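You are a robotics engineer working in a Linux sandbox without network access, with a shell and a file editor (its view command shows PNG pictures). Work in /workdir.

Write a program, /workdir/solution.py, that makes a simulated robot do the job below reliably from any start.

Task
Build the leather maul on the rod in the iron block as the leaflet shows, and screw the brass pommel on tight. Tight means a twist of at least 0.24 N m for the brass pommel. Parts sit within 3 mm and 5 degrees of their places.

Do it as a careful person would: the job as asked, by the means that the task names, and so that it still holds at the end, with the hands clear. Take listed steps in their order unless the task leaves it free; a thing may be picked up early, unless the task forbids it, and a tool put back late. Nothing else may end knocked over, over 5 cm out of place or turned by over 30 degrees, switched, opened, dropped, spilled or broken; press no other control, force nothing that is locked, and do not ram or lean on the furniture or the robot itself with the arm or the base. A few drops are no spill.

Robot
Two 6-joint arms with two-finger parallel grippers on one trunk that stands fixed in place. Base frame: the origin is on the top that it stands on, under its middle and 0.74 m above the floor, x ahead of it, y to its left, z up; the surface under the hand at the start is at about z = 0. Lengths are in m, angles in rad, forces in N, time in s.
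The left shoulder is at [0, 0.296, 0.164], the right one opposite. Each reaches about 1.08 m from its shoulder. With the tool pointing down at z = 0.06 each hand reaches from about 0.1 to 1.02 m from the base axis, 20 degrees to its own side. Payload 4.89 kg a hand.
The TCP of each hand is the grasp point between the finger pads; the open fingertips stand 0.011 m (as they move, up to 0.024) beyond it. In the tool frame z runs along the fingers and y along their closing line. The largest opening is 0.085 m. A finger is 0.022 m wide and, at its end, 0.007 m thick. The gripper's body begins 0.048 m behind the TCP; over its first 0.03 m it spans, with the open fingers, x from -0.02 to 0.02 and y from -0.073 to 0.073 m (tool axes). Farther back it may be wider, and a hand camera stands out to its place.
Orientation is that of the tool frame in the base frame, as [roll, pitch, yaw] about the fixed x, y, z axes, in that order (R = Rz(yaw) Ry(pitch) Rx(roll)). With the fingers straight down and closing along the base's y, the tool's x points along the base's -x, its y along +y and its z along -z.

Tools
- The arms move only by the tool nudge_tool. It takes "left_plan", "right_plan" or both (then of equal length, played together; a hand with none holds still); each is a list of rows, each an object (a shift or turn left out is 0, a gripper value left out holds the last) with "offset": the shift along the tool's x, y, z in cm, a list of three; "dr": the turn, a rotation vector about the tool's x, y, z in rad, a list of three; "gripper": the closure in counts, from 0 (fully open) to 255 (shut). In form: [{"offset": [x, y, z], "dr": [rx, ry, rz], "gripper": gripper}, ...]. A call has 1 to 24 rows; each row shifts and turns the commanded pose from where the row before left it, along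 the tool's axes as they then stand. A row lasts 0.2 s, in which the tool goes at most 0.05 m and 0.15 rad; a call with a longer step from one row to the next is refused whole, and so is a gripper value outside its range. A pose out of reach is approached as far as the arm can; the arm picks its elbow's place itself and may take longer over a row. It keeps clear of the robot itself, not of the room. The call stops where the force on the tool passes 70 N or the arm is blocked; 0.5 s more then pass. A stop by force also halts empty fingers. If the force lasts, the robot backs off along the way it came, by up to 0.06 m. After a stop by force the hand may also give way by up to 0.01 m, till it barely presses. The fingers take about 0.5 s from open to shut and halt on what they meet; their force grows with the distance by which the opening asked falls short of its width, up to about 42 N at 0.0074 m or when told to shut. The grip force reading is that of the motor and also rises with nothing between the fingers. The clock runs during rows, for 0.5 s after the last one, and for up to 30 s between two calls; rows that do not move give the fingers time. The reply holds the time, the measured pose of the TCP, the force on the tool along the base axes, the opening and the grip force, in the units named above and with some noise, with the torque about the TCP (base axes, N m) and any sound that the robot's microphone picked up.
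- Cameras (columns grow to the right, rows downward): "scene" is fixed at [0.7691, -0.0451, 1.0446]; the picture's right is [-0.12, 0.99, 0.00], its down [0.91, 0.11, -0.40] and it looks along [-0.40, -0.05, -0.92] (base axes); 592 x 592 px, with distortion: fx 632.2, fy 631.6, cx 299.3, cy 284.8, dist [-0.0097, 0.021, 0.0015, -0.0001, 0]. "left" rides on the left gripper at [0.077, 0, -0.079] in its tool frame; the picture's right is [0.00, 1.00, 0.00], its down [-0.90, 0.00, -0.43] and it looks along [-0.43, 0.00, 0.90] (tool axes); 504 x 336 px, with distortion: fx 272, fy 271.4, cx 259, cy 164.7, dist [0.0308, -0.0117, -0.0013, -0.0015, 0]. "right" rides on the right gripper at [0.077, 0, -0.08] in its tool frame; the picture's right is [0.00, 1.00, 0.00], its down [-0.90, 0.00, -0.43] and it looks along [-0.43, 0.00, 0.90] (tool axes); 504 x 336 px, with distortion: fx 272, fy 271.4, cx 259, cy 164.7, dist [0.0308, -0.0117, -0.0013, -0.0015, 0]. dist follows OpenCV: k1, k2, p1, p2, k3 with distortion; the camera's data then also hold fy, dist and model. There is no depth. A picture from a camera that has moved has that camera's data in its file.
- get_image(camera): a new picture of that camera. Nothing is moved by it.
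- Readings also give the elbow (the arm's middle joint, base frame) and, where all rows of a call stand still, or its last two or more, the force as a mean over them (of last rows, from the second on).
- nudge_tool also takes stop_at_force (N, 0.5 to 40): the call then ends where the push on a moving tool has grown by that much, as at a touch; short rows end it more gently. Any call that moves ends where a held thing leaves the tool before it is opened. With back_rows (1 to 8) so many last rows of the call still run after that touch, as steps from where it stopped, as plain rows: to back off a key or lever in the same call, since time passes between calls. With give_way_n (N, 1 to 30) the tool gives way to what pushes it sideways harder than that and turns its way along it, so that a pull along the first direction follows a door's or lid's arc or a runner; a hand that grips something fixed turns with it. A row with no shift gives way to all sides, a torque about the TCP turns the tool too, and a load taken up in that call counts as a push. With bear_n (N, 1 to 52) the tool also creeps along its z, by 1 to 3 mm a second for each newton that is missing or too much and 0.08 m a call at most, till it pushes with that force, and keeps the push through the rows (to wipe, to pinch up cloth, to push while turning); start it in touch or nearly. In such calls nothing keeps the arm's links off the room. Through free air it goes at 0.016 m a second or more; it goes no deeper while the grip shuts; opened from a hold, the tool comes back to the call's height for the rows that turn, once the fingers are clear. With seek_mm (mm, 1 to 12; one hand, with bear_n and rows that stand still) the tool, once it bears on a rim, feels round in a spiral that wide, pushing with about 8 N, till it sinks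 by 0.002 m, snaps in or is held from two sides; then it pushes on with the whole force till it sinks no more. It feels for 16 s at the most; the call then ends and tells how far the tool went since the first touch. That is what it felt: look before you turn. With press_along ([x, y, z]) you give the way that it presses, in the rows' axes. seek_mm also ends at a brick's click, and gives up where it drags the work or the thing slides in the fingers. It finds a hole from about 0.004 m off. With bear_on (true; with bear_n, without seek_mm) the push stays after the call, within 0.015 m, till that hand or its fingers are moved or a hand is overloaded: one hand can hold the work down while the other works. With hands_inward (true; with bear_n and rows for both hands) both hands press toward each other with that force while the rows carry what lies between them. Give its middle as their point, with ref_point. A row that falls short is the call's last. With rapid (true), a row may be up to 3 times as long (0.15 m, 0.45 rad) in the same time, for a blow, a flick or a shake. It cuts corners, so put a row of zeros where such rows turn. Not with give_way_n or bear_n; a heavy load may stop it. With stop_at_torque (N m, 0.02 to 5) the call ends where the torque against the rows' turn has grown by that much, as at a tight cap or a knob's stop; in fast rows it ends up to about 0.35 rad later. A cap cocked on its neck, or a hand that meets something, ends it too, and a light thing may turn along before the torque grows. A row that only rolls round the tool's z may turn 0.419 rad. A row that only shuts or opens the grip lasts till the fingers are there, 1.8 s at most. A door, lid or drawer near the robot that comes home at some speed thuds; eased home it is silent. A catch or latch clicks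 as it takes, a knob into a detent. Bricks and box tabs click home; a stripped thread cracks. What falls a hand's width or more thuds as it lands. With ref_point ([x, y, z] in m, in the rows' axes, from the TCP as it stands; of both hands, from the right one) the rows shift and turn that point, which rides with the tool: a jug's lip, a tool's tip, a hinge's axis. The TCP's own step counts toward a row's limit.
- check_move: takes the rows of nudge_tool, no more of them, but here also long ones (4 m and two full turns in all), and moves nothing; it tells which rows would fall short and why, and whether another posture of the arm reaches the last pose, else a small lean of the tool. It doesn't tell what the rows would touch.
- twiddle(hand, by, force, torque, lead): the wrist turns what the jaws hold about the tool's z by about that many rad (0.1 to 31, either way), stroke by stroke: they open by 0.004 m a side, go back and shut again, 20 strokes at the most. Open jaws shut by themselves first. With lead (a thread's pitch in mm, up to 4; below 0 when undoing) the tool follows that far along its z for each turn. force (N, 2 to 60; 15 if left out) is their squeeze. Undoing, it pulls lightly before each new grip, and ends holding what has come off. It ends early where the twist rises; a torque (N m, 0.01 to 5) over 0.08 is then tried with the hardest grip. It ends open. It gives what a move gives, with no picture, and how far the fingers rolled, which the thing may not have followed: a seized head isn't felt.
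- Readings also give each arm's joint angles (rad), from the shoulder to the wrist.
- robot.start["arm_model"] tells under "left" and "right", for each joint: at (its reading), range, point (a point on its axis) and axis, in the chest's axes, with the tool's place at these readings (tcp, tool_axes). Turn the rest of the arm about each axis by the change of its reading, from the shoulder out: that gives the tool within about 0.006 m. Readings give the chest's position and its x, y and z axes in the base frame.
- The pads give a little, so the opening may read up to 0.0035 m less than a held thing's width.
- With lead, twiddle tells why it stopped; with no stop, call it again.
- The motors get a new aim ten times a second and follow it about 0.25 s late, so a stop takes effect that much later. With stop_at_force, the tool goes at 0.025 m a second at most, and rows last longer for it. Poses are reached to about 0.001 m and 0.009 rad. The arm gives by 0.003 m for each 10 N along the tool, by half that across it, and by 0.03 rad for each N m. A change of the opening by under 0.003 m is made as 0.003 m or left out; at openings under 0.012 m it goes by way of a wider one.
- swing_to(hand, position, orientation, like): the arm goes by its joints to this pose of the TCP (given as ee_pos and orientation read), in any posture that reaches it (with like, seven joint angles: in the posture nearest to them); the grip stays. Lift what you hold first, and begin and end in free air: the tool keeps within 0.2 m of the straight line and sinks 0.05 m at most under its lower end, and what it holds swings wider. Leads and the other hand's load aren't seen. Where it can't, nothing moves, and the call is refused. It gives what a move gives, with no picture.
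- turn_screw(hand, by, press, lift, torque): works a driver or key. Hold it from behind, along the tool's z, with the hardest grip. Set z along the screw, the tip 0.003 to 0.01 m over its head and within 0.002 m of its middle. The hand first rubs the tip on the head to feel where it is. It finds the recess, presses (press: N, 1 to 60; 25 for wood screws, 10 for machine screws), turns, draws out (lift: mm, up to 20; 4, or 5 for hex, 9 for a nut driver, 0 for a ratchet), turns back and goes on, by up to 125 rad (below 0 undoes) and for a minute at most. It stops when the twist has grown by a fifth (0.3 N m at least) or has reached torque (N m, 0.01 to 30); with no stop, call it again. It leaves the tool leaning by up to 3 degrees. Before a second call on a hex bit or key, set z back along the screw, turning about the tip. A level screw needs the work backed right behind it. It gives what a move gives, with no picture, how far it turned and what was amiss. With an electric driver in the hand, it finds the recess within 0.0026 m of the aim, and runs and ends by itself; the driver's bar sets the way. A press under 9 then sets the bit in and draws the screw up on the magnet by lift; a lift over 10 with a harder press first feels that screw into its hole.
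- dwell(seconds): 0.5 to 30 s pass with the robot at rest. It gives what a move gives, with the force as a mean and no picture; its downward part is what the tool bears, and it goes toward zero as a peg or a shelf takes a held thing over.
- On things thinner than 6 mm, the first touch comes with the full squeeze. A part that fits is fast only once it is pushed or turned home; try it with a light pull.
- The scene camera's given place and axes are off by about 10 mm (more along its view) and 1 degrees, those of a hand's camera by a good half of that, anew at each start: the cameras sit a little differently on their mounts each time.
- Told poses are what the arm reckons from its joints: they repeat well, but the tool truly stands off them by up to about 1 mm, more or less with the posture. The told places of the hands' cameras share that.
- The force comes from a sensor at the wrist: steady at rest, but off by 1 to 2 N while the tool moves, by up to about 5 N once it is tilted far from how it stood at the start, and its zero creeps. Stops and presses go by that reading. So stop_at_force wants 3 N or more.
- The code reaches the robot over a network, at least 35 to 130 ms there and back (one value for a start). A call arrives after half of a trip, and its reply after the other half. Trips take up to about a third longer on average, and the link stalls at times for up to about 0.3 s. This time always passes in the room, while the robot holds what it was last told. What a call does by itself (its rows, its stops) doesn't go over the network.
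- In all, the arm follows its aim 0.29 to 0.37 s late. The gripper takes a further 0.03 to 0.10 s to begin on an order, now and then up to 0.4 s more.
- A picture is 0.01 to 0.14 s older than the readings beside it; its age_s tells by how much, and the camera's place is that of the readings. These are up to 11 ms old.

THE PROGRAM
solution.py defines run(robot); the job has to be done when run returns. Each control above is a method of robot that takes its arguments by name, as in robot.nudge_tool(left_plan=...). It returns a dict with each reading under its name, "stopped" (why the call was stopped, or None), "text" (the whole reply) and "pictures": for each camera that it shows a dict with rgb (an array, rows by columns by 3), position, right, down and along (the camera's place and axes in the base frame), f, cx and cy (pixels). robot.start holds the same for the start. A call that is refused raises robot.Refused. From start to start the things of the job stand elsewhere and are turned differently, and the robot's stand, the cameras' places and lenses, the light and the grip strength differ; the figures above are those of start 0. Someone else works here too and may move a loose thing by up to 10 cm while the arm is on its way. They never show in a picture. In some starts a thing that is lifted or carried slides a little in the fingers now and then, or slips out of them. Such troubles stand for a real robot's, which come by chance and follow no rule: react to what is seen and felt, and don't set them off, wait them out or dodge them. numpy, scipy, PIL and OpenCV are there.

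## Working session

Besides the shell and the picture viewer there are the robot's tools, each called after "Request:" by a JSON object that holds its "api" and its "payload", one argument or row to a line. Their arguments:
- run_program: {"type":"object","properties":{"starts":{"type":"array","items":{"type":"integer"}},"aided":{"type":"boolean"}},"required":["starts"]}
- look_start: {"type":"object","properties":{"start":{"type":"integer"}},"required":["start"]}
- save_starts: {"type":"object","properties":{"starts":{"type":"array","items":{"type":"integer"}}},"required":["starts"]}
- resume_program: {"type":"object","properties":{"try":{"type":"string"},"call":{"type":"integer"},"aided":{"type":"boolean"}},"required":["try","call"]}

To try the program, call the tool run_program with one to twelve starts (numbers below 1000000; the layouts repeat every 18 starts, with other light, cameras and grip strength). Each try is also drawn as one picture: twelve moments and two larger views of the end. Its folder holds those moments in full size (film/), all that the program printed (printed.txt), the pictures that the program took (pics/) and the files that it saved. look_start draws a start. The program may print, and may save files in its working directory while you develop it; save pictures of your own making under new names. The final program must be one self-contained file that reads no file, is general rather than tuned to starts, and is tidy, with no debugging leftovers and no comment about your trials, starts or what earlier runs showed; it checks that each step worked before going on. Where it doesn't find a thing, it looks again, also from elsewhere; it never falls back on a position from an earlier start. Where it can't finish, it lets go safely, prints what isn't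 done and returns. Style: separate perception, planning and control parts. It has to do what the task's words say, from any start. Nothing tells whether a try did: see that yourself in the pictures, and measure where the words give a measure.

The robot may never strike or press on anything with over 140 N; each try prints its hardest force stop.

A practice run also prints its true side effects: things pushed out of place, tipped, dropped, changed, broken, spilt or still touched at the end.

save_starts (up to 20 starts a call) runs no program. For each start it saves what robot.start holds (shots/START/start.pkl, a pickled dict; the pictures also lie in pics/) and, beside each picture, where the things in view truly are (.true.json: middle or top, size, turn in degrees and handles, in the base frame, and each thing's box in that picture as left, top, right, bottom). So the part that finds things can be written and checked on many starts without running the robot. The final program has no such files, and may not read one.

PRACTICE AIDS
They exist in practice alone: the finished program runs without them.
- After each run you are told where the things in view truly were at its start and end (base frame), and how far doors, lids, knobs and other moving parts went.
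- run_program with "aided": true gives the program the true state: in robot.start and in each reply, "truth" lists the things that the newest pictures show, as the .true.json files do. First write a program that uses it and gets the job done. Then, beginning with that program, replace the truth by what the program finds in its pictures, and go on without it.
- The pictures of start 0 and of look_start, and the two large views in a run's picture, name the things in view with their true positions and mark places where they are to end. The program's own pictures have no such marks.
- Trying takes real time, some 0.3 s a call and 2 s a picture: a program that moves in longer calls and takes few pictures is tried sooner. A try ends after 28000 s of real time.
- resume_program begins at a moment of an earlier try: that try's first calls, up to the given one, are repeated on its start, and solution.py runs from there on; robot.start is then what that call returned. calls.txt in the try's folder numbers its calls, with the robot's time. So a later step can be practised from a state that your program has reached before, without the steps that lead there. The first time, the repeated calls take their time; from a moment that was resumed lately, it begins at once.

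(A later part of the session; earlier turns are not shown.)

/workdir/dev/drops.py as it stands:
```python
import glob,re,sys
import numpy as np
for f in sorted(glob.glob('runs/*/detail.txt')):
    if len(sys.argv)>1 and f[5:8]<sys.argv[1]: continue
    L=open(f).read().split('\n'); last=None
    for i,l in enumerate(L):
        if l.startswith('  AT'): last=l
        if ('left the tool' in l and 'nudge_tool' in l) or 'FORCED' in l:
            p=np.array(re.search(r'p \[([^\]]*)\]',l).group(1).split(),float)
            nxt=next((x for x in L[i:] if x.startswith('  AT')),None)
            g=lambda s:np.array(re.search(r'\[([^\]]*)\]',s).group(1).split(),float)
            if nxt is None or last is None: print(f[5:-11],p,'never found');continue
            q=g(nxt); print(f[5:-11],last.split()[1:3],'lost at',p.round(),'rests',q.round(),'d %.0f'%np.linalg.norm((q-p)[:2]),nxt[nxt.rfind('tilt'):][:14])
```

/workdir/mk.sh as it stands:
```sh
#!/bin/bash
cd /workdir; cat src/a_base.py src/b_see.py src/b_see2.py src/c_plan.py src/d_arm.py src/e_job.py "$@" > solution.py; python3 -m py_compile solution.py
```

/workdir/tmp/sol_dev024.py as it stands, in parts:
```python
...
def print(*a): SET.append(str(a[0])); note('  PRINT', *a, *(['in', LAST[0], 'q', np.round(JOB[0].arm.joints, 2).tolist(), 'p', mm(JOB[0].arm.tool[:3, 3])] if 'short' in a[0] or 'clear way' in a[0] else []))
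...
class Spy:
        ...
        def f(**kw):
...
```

```bash
cd /workdir; cmp solution.py final_candidate1.py; sed -n 1,32p runs/024_start110/detail.txt | cut -c1-190; sed -n 34,50p runs/028_start54038/calls.txt | tr '\n' ';'; ls runs/028_start54038/pics | grep png | head -24 | tr '\n' ' '; ls runs/028_start54038/film
```

```text
#0 t0 put_on left maul head
#3 t5 inspect left
#3 t5 survey left
  SURVEY rod err [nan nan] mount [-1.   7.4  2. ] [('maul', nan), ('collar', nan), ('brown', nan), ('black', nan), ('green', nan), ('pommel', nan)]
#29 t48 inspect left
  AT maul head [ 530.5 -437.5   27.8] err [nan nan nan] tilt 90 None
  CHOICE (True, 0.0, 2, 'cost 5.1 lean 30') 0.4s
#37 t85 pick left
  SHOWS True pick maul head col 0.90 sup 0.63 aside 0.8 true off [nan nan nan]
    #45 nudge_tool stopped in row 5 (left hand): the held thing left the tool [] p [ 540.3 -425.6   96.4] F [0.2, 2.4, -1.7] w 0.0
  PRINT Setback: stopped in row 5 (left hand): the held thing left the tool; the commanded pose is now the measured one
#45 t102 get_clear left
#46 t103 put_on left maul head
#46 t103 inspect left
#46 t103 survey left
  SURVEY rod err [nan nan] mount [-1.   7.7  1.8] [('maul', nan), ('collar', nan), ('brown', nan), ('black', nan), ('green', nan), ('pommel', nan)]
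#71 t148 inspect left
  AT maul head [ 524.1 -424.6   29. ] err [nan nan nan] tilt 90 None
  CHOICE (True, 0.0, 4, 'cost 3.4 lean 30') 1.1s
#79 t180 pick left
  SHOWS True pick maul head col 0.90 sup 0.60 aside 1.2 true off [nan nan nan]
#87 t198 set_down left
    #91 nudge_tool stopped in row 20 (left hand): FORCE [] p [494.4 -38.9  60. ] F [-0.4, -0.4, -0.7] w 0.0557
#93 t214 put_on left maul head
#93 t214 inspect left
  AT maul head [498.9 -41.3  44.8] err [nan nan nan] tilt 0 None
  CHOICE (True, None, 252, 'cost 0.9 lean 40') 0.8s
#99 t222 pick left
  SHOWS True pick maul head col 0.70 sup 0.48 aside 0.4 true off [nan nan nan]
#106 t235 thread left
#108 t238 enter left
    #110 nudge_tool stopped in row 14 (left hand): FORCE [] p [ 514.2 -178.2  282.5] F [0.5, -1.2, -0.8] w 0.0557
34 73.7 s nudge_tool;35 77.4 s nudge_tool;36 77.5 s get_image;37 78.4 s check_move;38 81.6 s nudge_tool;39 84.9 s nudge_tool;40 84.9 s get_image;41 86.2 s nudge_tool;42 90.7 s nudge_tool;43 92.5 s nudge_tool;44 94.2 s nudge_tool;45 94.8 s check_move;46 96.1 s nudge_tool;47 97.8 s nudge_tool;48 99.4 s nudge_tool;49 99.4 s get_image;50 99.8 s check_move;000_left.png 000_right.png 000_scene.png 006_scene.png 009_left.png 013_left.png 016_left.png 023_left.png 027_left.png 030_left.png 035_left.png 040_left.png 045_left.png 050_left.png 061_scene.png 064_left.png 068_left.png 073_left.png 076_left.png 080_left.png 083_left.png 088_left.png 092_left.png 095_left.png 00_0s.png
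01_65s.png
02_118s.png
03_201s.png
04_328s.png
05_508s.png
06_746s.png
07_919s.png
08_1139s.png
09_1332s.png
10_1519s.png
11_1774s.png
```

View /workdir/runs/028_start54038/film.png

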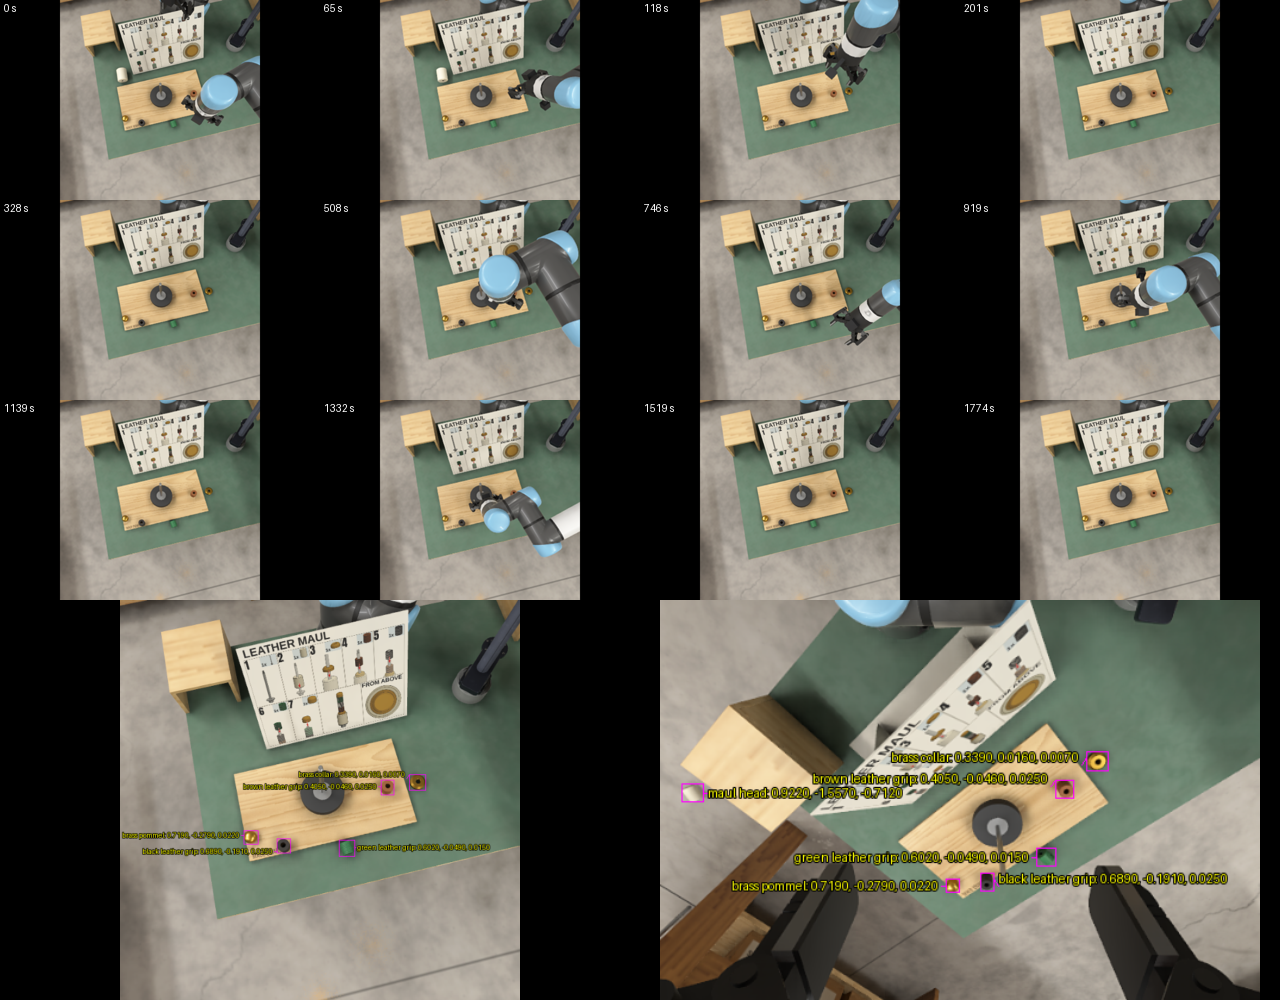

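```bash
cd /workdir && cat > solution.py <<'E'
import numpy as np
from scipy.spatial.transform import Rotation
def run(robot):
    for k in range(2):
        s = robot.get_image(camera='left'); r = robot.start if k == 0 else d
        R = Rotation.from_euler('xyz', r['left_orientation']).as_matrix()
        t = [t for t in s['truth'] if t['name'] == 'maul head']
        print({k: r[k] for k in ('left_ee_pos', 'left_orientation', 'left_wrist_force', 'left_opening', 'left_grasp_force')})
        if t: print(np.round((np.array(t[0]['centre']) - r['left_ee_pos']) @ R, 4), t[0].get('tilt'), t[0]['centre'])
        d = robot.dwell(seconds=3.0)
E
```

```text
(no output)
```

Request:
{"api": "resume_program", "payload": {
  "try": "028_start54038",
  "call": 44,
  "aided": true
}}

```text
start 54038: the program ran to its end; ended at 101 s after 4 calls; force stops 0; side effects: maul head is still touched; picture: runs/029_start54038/film.png
truly, at the start (base frame, m): maul head middle [0.53, -0.437, 0.027], turned -46.0 degrees; brass collar middle [0.339, 0.016, 0.007], turned 147.0 degrees; brown leather grip middle [0.405, -0.046, 0.025], turned -41.0 degrees; black leather grip middle [0.689, -0.191, 0.025], turned -45.0 degrees; green leather grip middle [0.602, -0.049, 0.015], turned -38.0 degrees; brass pommel middle [0.719, -0.279, 0.022], turned -95.0 degrees; maul rod middle [0.512, -0.186, 0.125], turned 137.0 degrees; maul leaflet middle [0.268, -0.323, 0.133], turned 138.0 degrees; iron block middle [0.512, -0.186, 0.023], turned 137.0 degrees; maul board middle [0.519, -0.178, 0.005], turned 137.0 degrees
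truly, at the end (base frame, m): maul head middle [0.529, -0.438, 0.092], turned -46.0 degrees; brass collar middle [0.339, 0.016, 0.007], turned 147.0 degrees; brown leather grip middle [0.405, -0.046, 0.025], turned -41.0 degrees; black leather grip middle [0.689, -0.191, 0.025], turned -45.0 degrees; green leather grip middle [0.602, -0.049, 0.015], turned -38.0 degrees; brass pommel middle [0.719, -0.279, 0.022], turned -95.0 degrees; maul rod middle [0.512, -0.186, 0.125], turned 137.0 degrees; iron block middle [0.512, -0.186, 0.023], turned 137.0 degrees; maul board middle [0.519, -0.178, 0.005], turned 137.0 degrees; maul leaflet middle [0.268, -0.323, 0.133], turned 138.0 degrees
{'left_ee_pos': [0.5406, -0.4244, 0.0972], 'left_orientation': [-2.508, -0.955, -2.906], 'left_wrist_force': [-0.6, -3.4, -1.2], 'left_opening': 0.0555, 'left_grasp_force': 40.0}
[0.0041 0.0003 0.0182] 90 [0.529, -0.438, 0.092]
{'left_ee_pos': [0.5406, -0.4244, 0.0972], 'left_orientation': [-2.508, -0.955, -2.906], 'left_wrist_force': [-0.7, -3.3, -1.4], 'left_opening': 0.0555, 'left_grasp_force': 40.8}
[0.0041 0.0003 0.0182] 90 [0.529, -0.438, 0.092]
```

```bash
cd /workdir && cp final_candidate1.py solution.py; ls runs/029_start54038/pics; python3 - <<'E'
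import cv2,glob,numpy as np
p=sorted(glob.glob('runs/029_start54038/pics/*left.png'));f=sorted(glob.glob('runs/029_start54038/film/*.png'))
a=cv2.imread(p[-1]);b=cv2.imread(f[-1])[:,120:520]
q=[cv2.imread(f'runs/028_start54038/pics/{n}_left.png') for n in ('050','064')]
s=cv2.imread('runs/028_start54038/pics/061_scene.png')
R=lambda im:cv2.resize(im,(int(im.shape[1]*400/im.shape[0]),400))
top=np.hstack([R(a),R(b),R(q[0])]);bot=np.hstack([R(q[1]),R(s),np.zeros((400,600,3),np.uint8)])
cv2.imwrite('tmp/end.png',np.vstack([top,bot]))
E
python3 dev/drops.py 009 | grep -v "never" | awk '{print}' | grep -E "start(1[01][0-9]|[0-9]|1[0-7]|2[0-9]|3[0-5]) " | cut -c1-170
```

```text
057_left.json
057_left.png
060_left.json
060_left.png
012_start9 ['brass', 'pommel'] lost at [ 706. -253.  100.] rests [ 709. -258.   22.] d 6 tilt 0 0
016_start24 ['maul', 'head'] lost at [ 480. -259.  124.] rests [ 474. -264.   46.] d 8 tilt 1 0
016_start29 ['brass', 'collar'] lost at [327. -62.  98.] rests [326. -56.  16.] d 6 tilt 0 0
016_start31 ['maul', 'head'] lost at [ 558. -281.  318.] rests [ 483. -340.   28.] d 96 tilt 90 90
016_start31 ['brass', 'collar'] lost at [432. -29.  98.] rests [436. -34.  16.] d 6 tilt 0 0
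016_start31 ['brown', 'grip'] lost at [348.  12. 190.] rests [293.  20.  16.] d 56 tilt 0 178
016_start31 ['green', 'grip'] lost at [ 404. -173.  273.] rests [66. 81. 16.] d 423 tilt 90 90
024_start110 ['maul', 'head'] lost at [ 540. -426.   96.] rests [ 524. -425.   29.] d 16 tilt 90 None
024_start110 ['green', 'grip'] lost at [610. -42. 317.] rests [ 575. -138.   24.] d 102 tilt 90 None
024_start110 ['green', 'grip'] lost at [502. -30. 207.] rests [ 520. -100.   24.] d 72 tilt 90 None
024_start116 ['brass', 'pommel'] lost at [648. -88.  92.] rests [657. -86.  13.] d 9 tilt 3 None
```

View /workdir/tmp/end.png

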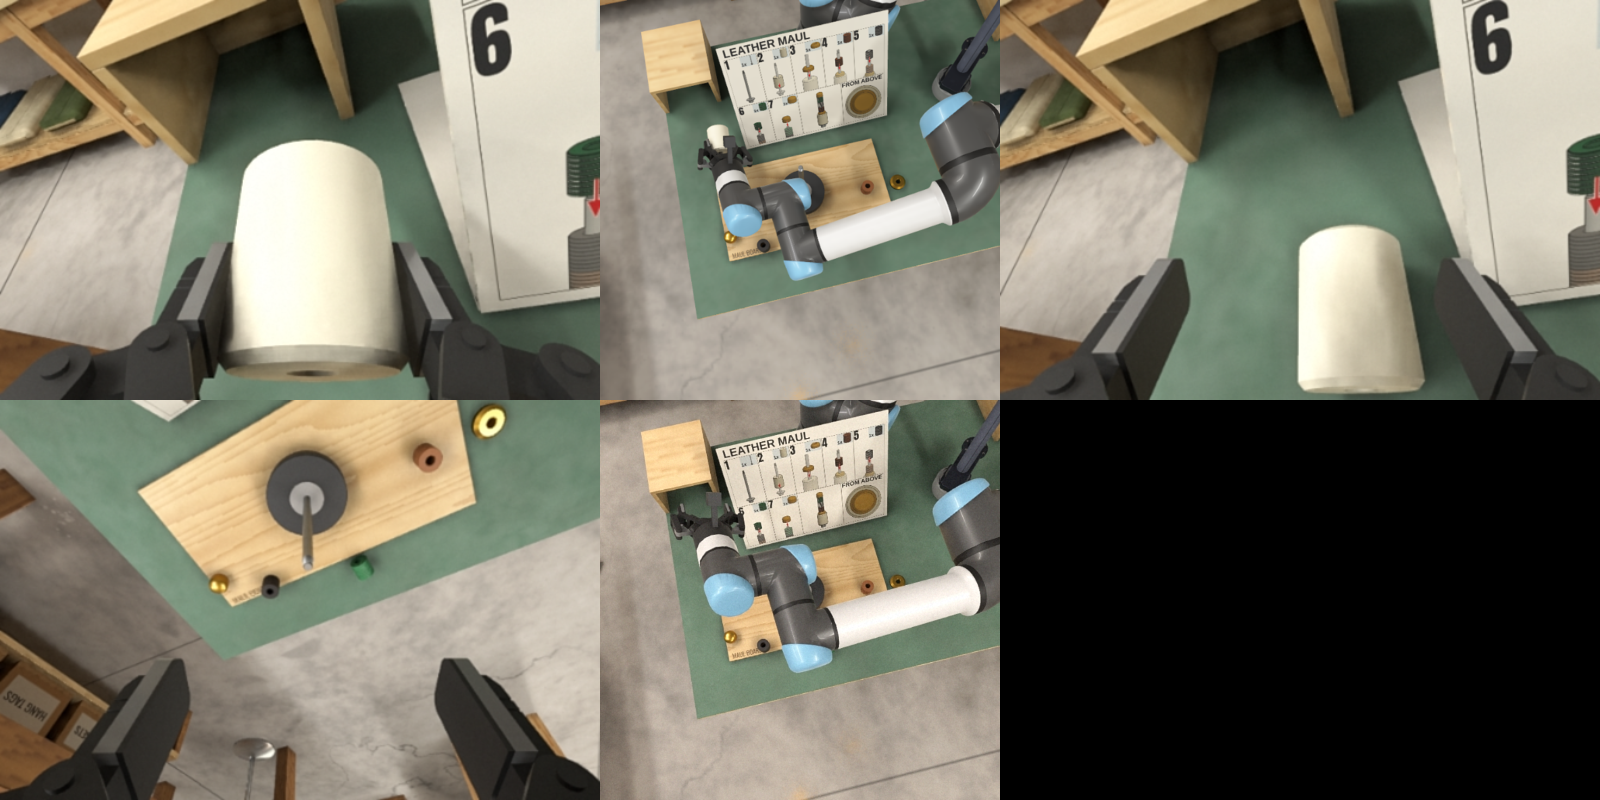

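```bash
cd /workdir && cat > solution.py <<'E'
def run(robot):
    r = robot.start
    print({k: r[k] for k in ('left_ee_pos', 'left_orientation', 'left_wrist_force', 'left_opening', 'left_grasp_force')})
    for k in range(5):
        for cam in ('left', 'scene'):
            s = robot.get_image(camera=cam)
            t = [t for t in s['truth'] if t['name'] == 'maul head']
            if t: print(s.get('t'), cam, t[0].get('tilt'), t[0]['centre']); break
        robot.dwell(seconds=0.5)
E
```

```text
(no output)
```

Request:
{"api": "resume_program", "payload": {
  "try": "028_start54038",
  "call": 46,
  "aided": true
}}

```text
start 54038: the program ran to its end; ended at 104 s after 10 calls; force stops 0; side effects: maul head is still touched; picture: runs/030_start54038/film.png
truly, at the start (base frame, m): maul head middle [0.53, -0.437, 0.027], turned -46.0 degrees; brass collar middle [0.339, 0.016, 0.007], turned 147.0 degrees; brown leather grip middle [0.405, -0.046, 0.025], turned -41.0 degrees; black leather grip middle [0.689, -0.191, 0.025], turned -45.0 degrees; green leather grip middle [0.602, -0.049, 0.015], turned -38.0 degrees; brass pommel middle [0.719, -0.279, 0.022], turned -95.0 degrees; maul rod middle [0.512, -0.186, 0.125], turned 137.0 degrees; maul leaflet middle [0.268, -0.323, 0.133], turned 138.0 degrees; iron block middle [0.512, -0.186, 0.023], turned 137.0 degrees; maul board middle [0.519, -0.178, 0.005], turned 137.0 degrees
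truly, at the end (base frame, m): maul head middle [0.534, -0.289, 0.318], turned -165.0 degrees; brass collar middle [0.339, 0.016, 0.007], turned 147.0 degrees; brown leather grip middle [0.405, -0.046, 0.025], turned -41.0 degrees; black leather grip middle [0.689, -0.191, 0.025], turned -45.0 degrees; green leather grip middle [0.602, -0.049, 0.015], turned -38.0 degrees; brass pommel middle [0.719, -0.279, 0.022], turned -95.0 degrees; maul rod middle [0.512, -0.186, 0.125], turned 137.0 degrees; iron block middle [0.512, -0.186, 0.023], turned 137.0 degrees; maul board middle [0.519, -0.178, 0.005], turned 137.0 degrees; maul leaflet middle [0.268, -0.323, 0.133], turned 138.0 degrees
{'left_ee_pos': [0.5397, -0.2785, 0.3317], 'left_orientation': [-2.519, -0.098, 3.116], 'left_wrist_force': [-1.1, -1.9, -1.6], 'left_opening': 0.0555, 'left_grasp_force': 40.2}
None left 131 [0.534, -0.289, 0.318]
None left 131 [0.534, -0.289, 0.318]
None left 131 [0.534, -0.289, 0.318]
None left 131 [0.534, -0.289, 0.318]
None left 131 [0.534, -0.289, 0.318]
```

```bash
cd /workdir && ./mk.sh && cmp solution.py final_candidate1.py && echo same && wc -l solution.py && grep -n -E "open\(|truth|pickle|print\(" solution.py
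```

```text
same
1401 solution.py
1188:                print(f"Setback: {reason}")
1400:        print(f"Not done ({setback}). Not on the rod: {', '.join(missing) or 'nothing'}. The pommel is not tight.")
```

Request:
{"api": "run_program", "payload": {
  "starts": [810012,810031,810050,810069,810088,810107,900002,900020,900038,999991]
}}

```text
start 810012: the program ran to its end; ended at 477 s after 202 calls; force stops 0; side effects: none; picture: runs/031_start810012/film.png
truly, at the start (base frame, m): maul head middle [0.541, -0.31, 0.044], turned 22.0 degrees; brass collar middle [0.342, -0.038, 0.016], turned -107.0 degrees; brown leather grip middle [0.3, 0.024, 0.025], turned 45.0 degrees; black leather grip middle [0.72, -0.224, 0.016], turned -120.0 degrees; green leather grip middle [0.353, -0.194, 0.025], turned -145.0 degrees; brass pommel middle [0.643, -0.235, 0.022], turned 54.0 degrees; maul leaflet middle [0.199, -0.267, 0.133], turned 133.0 degrees; maul rod middle [0.444, -0.126, 0.125], turned 137.0 degrees; iron block middle [0.444, -0.126, 0.023], turned 137.0 degrees; maul board middle [0.451, -0.118, 0.005], turned 137.0 degrees
truly, at the end (base frame, m): maul head middle [0.445, -0.126, 0.075], turned 93.0 degrees; brass collar middle [0.445, -0.126, 0.117], turned -96.0 degrees; brown leather grip middle [0.445, -0.126, 0.14], turned 46.0 degrees; black leather grip middle [0.445, -0.125, 0.172], turned 179.0 degrees; green leather grip middle [0.445, -0.126, 0.204], turned -155.0 degrees; brass pommel middle [0.445, -0.126, 0.232], turned 59.0 degrees; iron block middle [0.445, -0.126, 0.023], turned 137.0 degrees; maul board middle [0.451, -0.118, 0.005], turned 137.0 degrees; maul leaflet middle [0.199, -0.267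, 0.133], turned 133.0 degrees

start 810031: the program ran to its end; ended at 484 s after 200 calls; force stops 0; side effects: none; picture: runs/031_start810031/film.png
truly, at the start (base frame, m): maul head middle [0.606, -0.327, 0.044], turned 174.0 degrees; brass collar middle [0.435, -0.035, 0.016], turned -179.0 degrees; brown leather grip middle [0.336, 0.017, 0.016], turned 45.0 degrees; black leather grip middle [0.812, -0.22, 0.016], turned -84.0 degrees; green leather grip middle [0.319, -0.162, 0.025], turned 128.0 degrees; brass pommel middle [0.647, -0.186, 0.022], turned -40.0 degrees; maul leaflet middle [0.308, -0.367, 0.133], turned 135.0 degrees; maul rod middle [0.515, -0.186, 0.125], turned 139.0 degrees; iron block middle [0.515, -0.186, 0.023], turned 139.0 degrees; maul board middle [0.522, -0.179, 0.005], turned 139.0 degrees
truly, at the end (base frame, m): maul head middle [0.516, -0.187, 0.075], turned 145.0 degrees; brass collar middle [0.516, -0.186, 0.117], turned -139.0 degrees; brown leather grip middle [0.515, -0.186, 0.14], turned 87.0 degrees; black leather grip middle [0.516, -0.186, 0.172], turned -83.0 degrees; green leather grip middle [0.516, -0.186, 0.204], turned 148.0 degrees; brass pommel middle [0.516, -0.187, 0.232], turned -79.0 degrees; iron block middle [0.515, -0.186, 0.023], turned 139.0 degrees; maul board middle [0.522, -0.179, 0.005], turned 139.0 degrees; maul leaflet middle [0.308, -0.367, 0.133], turned 135.0 degrees

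start 810050: the program ran to its end; ended at 484 s after 199 calls; force stops 0; side effects: none; picture: runs/031_start810050/film.png
truly, at the start (base frame, m): maul head middle [0.524, -0.325, 0.044], turned 52.0 degrees; brass collar middle [0.424, -0.043, 0.016], turned 134.0 degrees; brown leather grip middle [0.335, -0.07, 0.025], turned -104.0 degrees; black leather grip middle [0.576, -0.244, 0.025], turned 54.0 degrees; green leather grip middle [0.471, -0.001, 0.025], turned 2.0 degrees; brass pommel middle [0.696, -0.328, 0.013], turned -14.0 degrees; maul rod middle [0.464, -0.165, 0.125], turned 134.0 degrees; iron block middle [0.464, -0.165, 0.023], turned 134.0 degrees; maul board middle [0.471, -0.158, 0.005], turned 134.0 degrees
truly, at the end (base frame, m): maul head middle [0.464, -0.165, 0.075], turned 33.0 degrees; brass collar middle [0.464, -0.164, 0.117], turned -134.0 degrees; brown leather grip middle [0.464, -0.164, 0.14], turned -104.0 degrees; black leather grip middle [0.463, -0.164, 0.172], turned 24.0 degrees; green leather grip middle [0.464, -0.164, 0.204], turned 9.0 degrees; brass pommel middle [0.464, -0.165, 0.232], turned -7.0 degrees; iron block middle [0.464, -0.165, 0.023], turned 134.0 degrees; maul board middle [0.471, -0.158, 0.005], turned 134.0 degrees; maul leaflet middle [0.16, -0.243, 0.133], turned 136.0 degrees

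start 810069: the program ran to its end; ended at 580 s after 243 calls; force stops 0; side effects: none; picture: runs/031_start810069/film.png
truly, at the start (base frame, m): maul head middle [0.506, -0.336, 0.044], turned -20.0 degrees; brass collar middle [0.368, -0.064, 0.016], turned 102.0 degrees; brown leather grip middle [0.327, 0.051, 0.025], turned -135.0 degrees; black leather grip middle [0.508, -0.215, 0.025], turned -65.0 degrees; green leather grip middle [0.519, -0.09, 0.025], turned 112.0 degrees; brass pommel middle [0.592, -0.221, 0.022], turned -88.0 degrees; maul rod middle [0.421, -0.156, 0.125], turned 131.0 degrees; maul leaflet middle [0.186, -0.251, 0.133], turned 134.0 degrees; iron block middle [0.421, -0.156, 0.023], turned 131.0 degrees; maul board middle [0.428, -0.149, 0.005], turned 131.0 degrees
truly, at the end (base frame, m): maul head middle [0.421, -0.156, 0.075], turned -60.0 degrees; brass collar middle [0.421, -0.156, 0.117], turned 93.0 degrees; brown leather grip middle [0.421, -0.156, 0.14], turned -133.0 degrees; black leather grip middle [0.421, -0.156, 0.172], turned -73.0 degrees; green leather grip middle [0.421, -0.156, 0.204], turned 67.0 degrees; brass pommel middle [0.421, -0.156, 0.232], turned -148.0 degrees; iron block middle [0.421, -0.156, 0.023], turned 131.0 degrees; maul board middle [0.428, -0.149, 0.005], turned 131.0 degrees; maul leaflet middle [0.186, -0.251, 0.133], turned 134.0 degrees
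Setback: the fingers did not get the green grip

start 810088: the program ran to its end; ended at 495 s after 202 calls; force stops 0; side effects: none; picture: runs/031_start810088/film.png
truly, at the start (base frame, m): maul head middle [0.451, -0.302, 0.044], turned 109.0 degrees; brass collar middle [0.354, 0.074, 0.016], turned 117.0 degrees; brown leather grip middle [0.414, -0.001, 0.025], turned -113.0 degrees; black leather grip middle [0.615, -0.149, 0.025], turned -11.0 degrees; green leather grip middle [0.573, -0.097, 0.025], turned 80.0 degrees; brass pommel middle [0.625, -0.238, 0.022], turned 56.0 degrees; maul rod middle [0.448, -0.122, 0.125], turned 130.0 degrees; iron block middle [0.448, -0.122, 0.023], turned 130.0 degrees; maul leaflet middle [0.168, -0.268, 0.133], turned 127.0 degrees; maul board middle [0.456, -0.116, 0.005], turned 130.0 degrees
truly, at the end (base frame, m): maul head middle [0.447, -0.122, 0.075], turned 89.0 degrees; brass collar middle [0.448, -0.122, 0.117], turned -179.0 degrees; brown leather grip middle [0.448, -0.122, 0.14], turned -114.0 degrees; black leather grip middle [0.448, -0.122, 0.172], turned -14.0 degrees; green leather grip middle [0.448, -0.122, 0.204], turned 57.0 degrees; brass pommel middle [0.448, -0.122, 0.232], turned -26.0 degrees; iron block middle [0.448, -0.122, 0.023], turned 130.0 degrees; maul board middle [0.456, -0.116, 0.005], turned 130.0 degrees

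start 810107: the program ran to its end; ended at 489 s after 202 calls; force stops 0; side effects: none; picture: runs/031_start810107/film.png
truly, at the start (base frame, m): maul head middle [0.475, -0.337, 0.044], turned 70.0 degrees; brass collar middle [0.439, -0.056, 0.016], turned 54.0 degrees; brown leather grip middle [0.284, -0.005, 0.02], turned 21.0 degrees; black leather grip middle [0.672, -0.34, 0.016], turned -56.0 degrees; green leather grip middle [0.428, 0.033, 0.025], turned -119.0 degrees; brass pommel middle [0.687, -0.218, 0.022], turned 149.0 degrees; maul leaflet middle [0.169, -0.246, 0.133], turned 134.0 degrees; maul rod middle [0.466, -0.173, 0.125], turned 133.0 degrees; iron block middle [0.466, -0.173, 0.023], turned 133.0 degrees; maul board middle [0.473, -0.167, 0.005], turned 133.0 degrees
truly, at the end (base frame, m): maul head middle [0.466, -0.174, 0.075], turned 57.0 degrees; brass collar middle [0.466, -0.174, 0.117], turned 64.0 degrees; brown leather grip middle [0.466, -0.173, 0.14], turned 56.0 degrees; black leather grip middle [0.466, -0.174, 0.172], turned -35.0 degrees; green leather grip middle [0.466, -0.174, 0.204], turned -139.0 degrees; brass pommel middle [0.466, -0.174, 0.232], turned 119.0 degrees; iron block middle [0.466, -0.174, 0.023], turned 133.0 degrees; maul board middle [0.473, -0.167, 0.005], turned 133.0 degrees; maul leaflet middle [0.169, -0.246, 0.133], turned 134.0 degrees

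start 900002: the program ran to its end; ended at 621 s after 261 calls; force stops 0; side effects: none; picture: runs/031_start900002/film.png
truly, at the start (base frame, m): maul head middle [0.53, -0.437, 0.027], turned -46.0 degrees; brass collar middle [0.339, 0.016, 0.007], turned 147.0 degrees; brown leather grip middle [0.405, -0.046, 0.025], turned -41.0 degrees; black leather grip middle [0.689, -0.191, 0.025], turned -45.0 degrees; green leather grip middle [0.602, -0.049, 0.015], turned -38.0 degrees; brass pommel middle [0.719, -0.279, 0.022], turned -95.0 degrees; maul leaflet middle [0.268, -0.323, 0.133], turned 138.0 degrees; maul rod middle [0.512, -0.186, 0.125], turned 137.0 degrees; iron block middle [0.512, -0.186, 0.023], turned 137.0 degrees; maul board middle [0.519, -0.178, 0.005], turned 137.0 degrees
truly, at the end (base frame, m): maul head middle [0.513, -0.186, 0.075], turned 161.0 degrees; brass collar middle [0.512, -0.185, 0.117], turned -108.0 degrees; brown leather grip middle [0.513, -0.186, 0.14], turned -42.0 degrees; black leather grip middle [0.512, -0.185, 0.172], turned -46.0 degrees; green leather grip middle [0.512, -0.185, 0.204], turned -167.0 degrees; brass pommel middle [0.512, -0.186, 0.232], turned -98.0 degrees; iron block middle [0.512, -0.186, 0.023], turned 137.0 degrees; maul board middle [0.519, -0.178, 0.005], turned 137.0 degrees; maul leaflet middle [0.268, -0.323, 0.133], turned 138.0 degrees
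Setback: the brass collar has moved

start 900020: the program ran to its end; ended at 521 s after 225 calls; force stops 0; side effects: none; picture: runs/031_start900020/film.png
truly, at the start (base frame, m): maul head middle [0.53, -0.437, 0.027], turned -46.0 degrees; brass collar middle [0.339, 0.016, 0.007], turned 147.0 degrees; brown leather grip middle [0.405, -0.046, 0.025], turned -41.0 degrees; black leather grip middle [0.689, -0.191, 0.025], turned -45.0 degrees; green leather grip middle [0.602, -0.049, 0.015], turned -38.0 degrees; brass pommel middle [0.719, -0.279, 0.022], turned -95.0 degrees; maul leaflet middle [0.268, -0.323, 0.133], turned 138.0 degrees; maul rod middle [0.512, -0.186, 0.125], turned 137.0 degrees; iron block middle [0.512, -0.186, 0.023], turned 137.0 degrees; maul board middle [0.519, -0.178, 0.005], turned 137.0 degrees
truly, at the end (base frame, m): maul head middle [0.512, -0.186, 0.075], turned 166.0 degrees; brass collar middle [0.512, -0.186, 0.117], turned 128.0 degrees; brown leather grip middle [0.512, -0.186, 0.14], turned -41.0 degrees; black leather grip middle [0.512, -0.186, 0.172], turned -41.0 degrees; green leather grip middle [0.512, -0.186, 0.204], turned -164.0 degrees; brass pommel middle [0.512, -0.186, 0.232], turned -95.0 degrees; iron block middle [0.512, -0.186, 0.023], turned 137.0 degrees; maul board middle [0.519, -0.178, 0.005], turned 137.0 degrees; maul leaflet middle [0.268, -0.323, 0.133], turned 138.0 degrees

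start 900038: the program ran to its end; ended at 525 s after 226 calls; force stops 0; side effects: none; picture: runs/031_start900038/film.png
truly, at the start (base frame, m): maul head middle [0.53, -0.437, 0.027], turned -46.0 degrees; brass collar middle [0.339, 0.016, 0.007], turned 147.0 degrees; brown leather grip middle [0.405, -0.046, 0.025], turned -41.0 degrees; black leather grip middle [0.689, -0.191, 0.025], turned -45.0 degrees; green leather grip middle [0.602, -0.049, 0.015], turned -38.0 degrees; brass pommel middle [0.719, -0.279, 0.022], turned -95.0 degrees; maul leaflet middle [0.268, -0.323, 0.133], turned 138.0 degrees; maul rod middle [0.512, -0.186, 0.125], turned 137.0 degrees; iron block middle [0.512, -0.186, 0.023], turned 137.0 degrees; maul board middle [0.519, -0.178, 0.005], turned 137.0 degrees
truly, at the end (base frame, m): maul head middle [0.512, -0.185, 0.075], turned 160.0 degrees; brass collar middle [0.512, -0.186, 0.117], turned 139.0 degrees; brown leather grip middle [0.512, -0.185, 0.14], turned -40.0 degrees; black leather grip middle [0.512, -0.186, 0.172], turned -45.0 degrees; green leather grip middle [0.512, -0.185, 0.204], turned -167.0 degrees; brass pommel middle [0.512, -0.186, 0.232], turned -95.0 degrees; iron block middle [0.512, -0.186, 0.023], turned 137.0 degrees; maul board middle [0.519, -0.178, 0.005], turned 137.0 degrees; maul leaflet middle [0.268, -0.323, 0.133], turned 138.0 degrees

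start 999991: the program ran to its end; ended at 511 s after 205 calls; force stops 0; side effects: none; picture: runs/031_start999991/film.png
truly, at the start (base frame, m): maul head middle [0.513, -0.379, 0.044], turned -25.0 degrees; brass collar middle [0.37, -0.032, 0.016], turned -153.0 degrees; brown leather grip middle [0.398, 0.031, 0.015], turned 30.0 degrees; black leather grip middle [0.644, -0.225, 0.025], turned -66.0 degrees; green leather grip middle [0.56, -0.075, 0.025], turned 80.0 degrees; brass pommel middle [0.765, -0.361, 0.013], turned 12.0 degrees; maul rod middle [0.506, -0.211, 0.125], turned 128.0 degrees; maul leaflet middle [0.23, -0.286, 0.133], turned 120.0 degrees; iron block middle [0.506, -0.211, 0.023], turned 128.0 degrees; maul board middle [0.513, -0.204, 0.005], turned 128.0 degrees
truly, at the end (base frame, m): maul head middle [0.506, -0.211, 0.075], turned -14.0 degrees; brass collar middle [0.506, -0.211, 0.117], turned 108.0 degrees; brown leather grip middle [0.506, -0.21, 0.14], turned 159.0 degrees; black leather grip middle [0.506, -0.21, 0.172], turned 7.0 degrees; green leather grip middle [0.506, -0.211, 0.204], turned 69.0 degrees; brass pommel middle [0.506, -0.211, 0.232], turned 8.0 degrees; iron block middle [0.506, -0.211, 0.023], turned 128.0 degrees; maul board middle [0.513, -0.205, 0.005], turned 128.0 degrees; maul leaflet middle [0.23, -0.286, 0.133], turned 120.0 degrees
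```

```bash
cd /workdir && cmp solution.py final_candidate1.py && python3 -m py_compile solution.py && echo "final file in place"; ls -d runs/027_* runs/028_* runs/031_* | wc -l; grep -H . runs/027_*/printed.txt runs/028_*/printed.txt runs/031_*/printed.txt | sed 's#/printed.txt##' | cut -c1-105 | uniq -c
```

```text
final file in place
31
      1 runs/027_start120:Setback: the maul head has moved
      1 runs/027_start122:Setback: the black grip has moved
      1 runs/027_start122:Setback: stopped in row 5 (left hand): the held thing left the tool; the commanded pose
      1 runs/027_start123:Setback: the green grip has moved
      2 runs/027_start124:Setback: stopped in row 5 (left hand): the held thing left the tool; the commanded pose
      3 runs/027_start125:Setback: stopped in row 5 (left hand): the held thing left the tool; the commanded pose
      1 runs/028_start270114:Setback: the fingers did not get the brass collar
      1 runs/028_start54038:Setback: stopped in row 4 (left hand): the held thing left the tool; the commanded po
     13 runs/028_start54038:Setback: the maul head is not in sight
      1 runs/028_start54038:Not done (the maul head is not in sight). Not on the rod: maul head, brass collar, br
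      1 runs/028_start630190:Setback: the maul head has moved
      1 runs/031_start810069:Setback: the fingers did not get the green grip
      1 runs/031_start900002:Setback: the brass collar has moved
```

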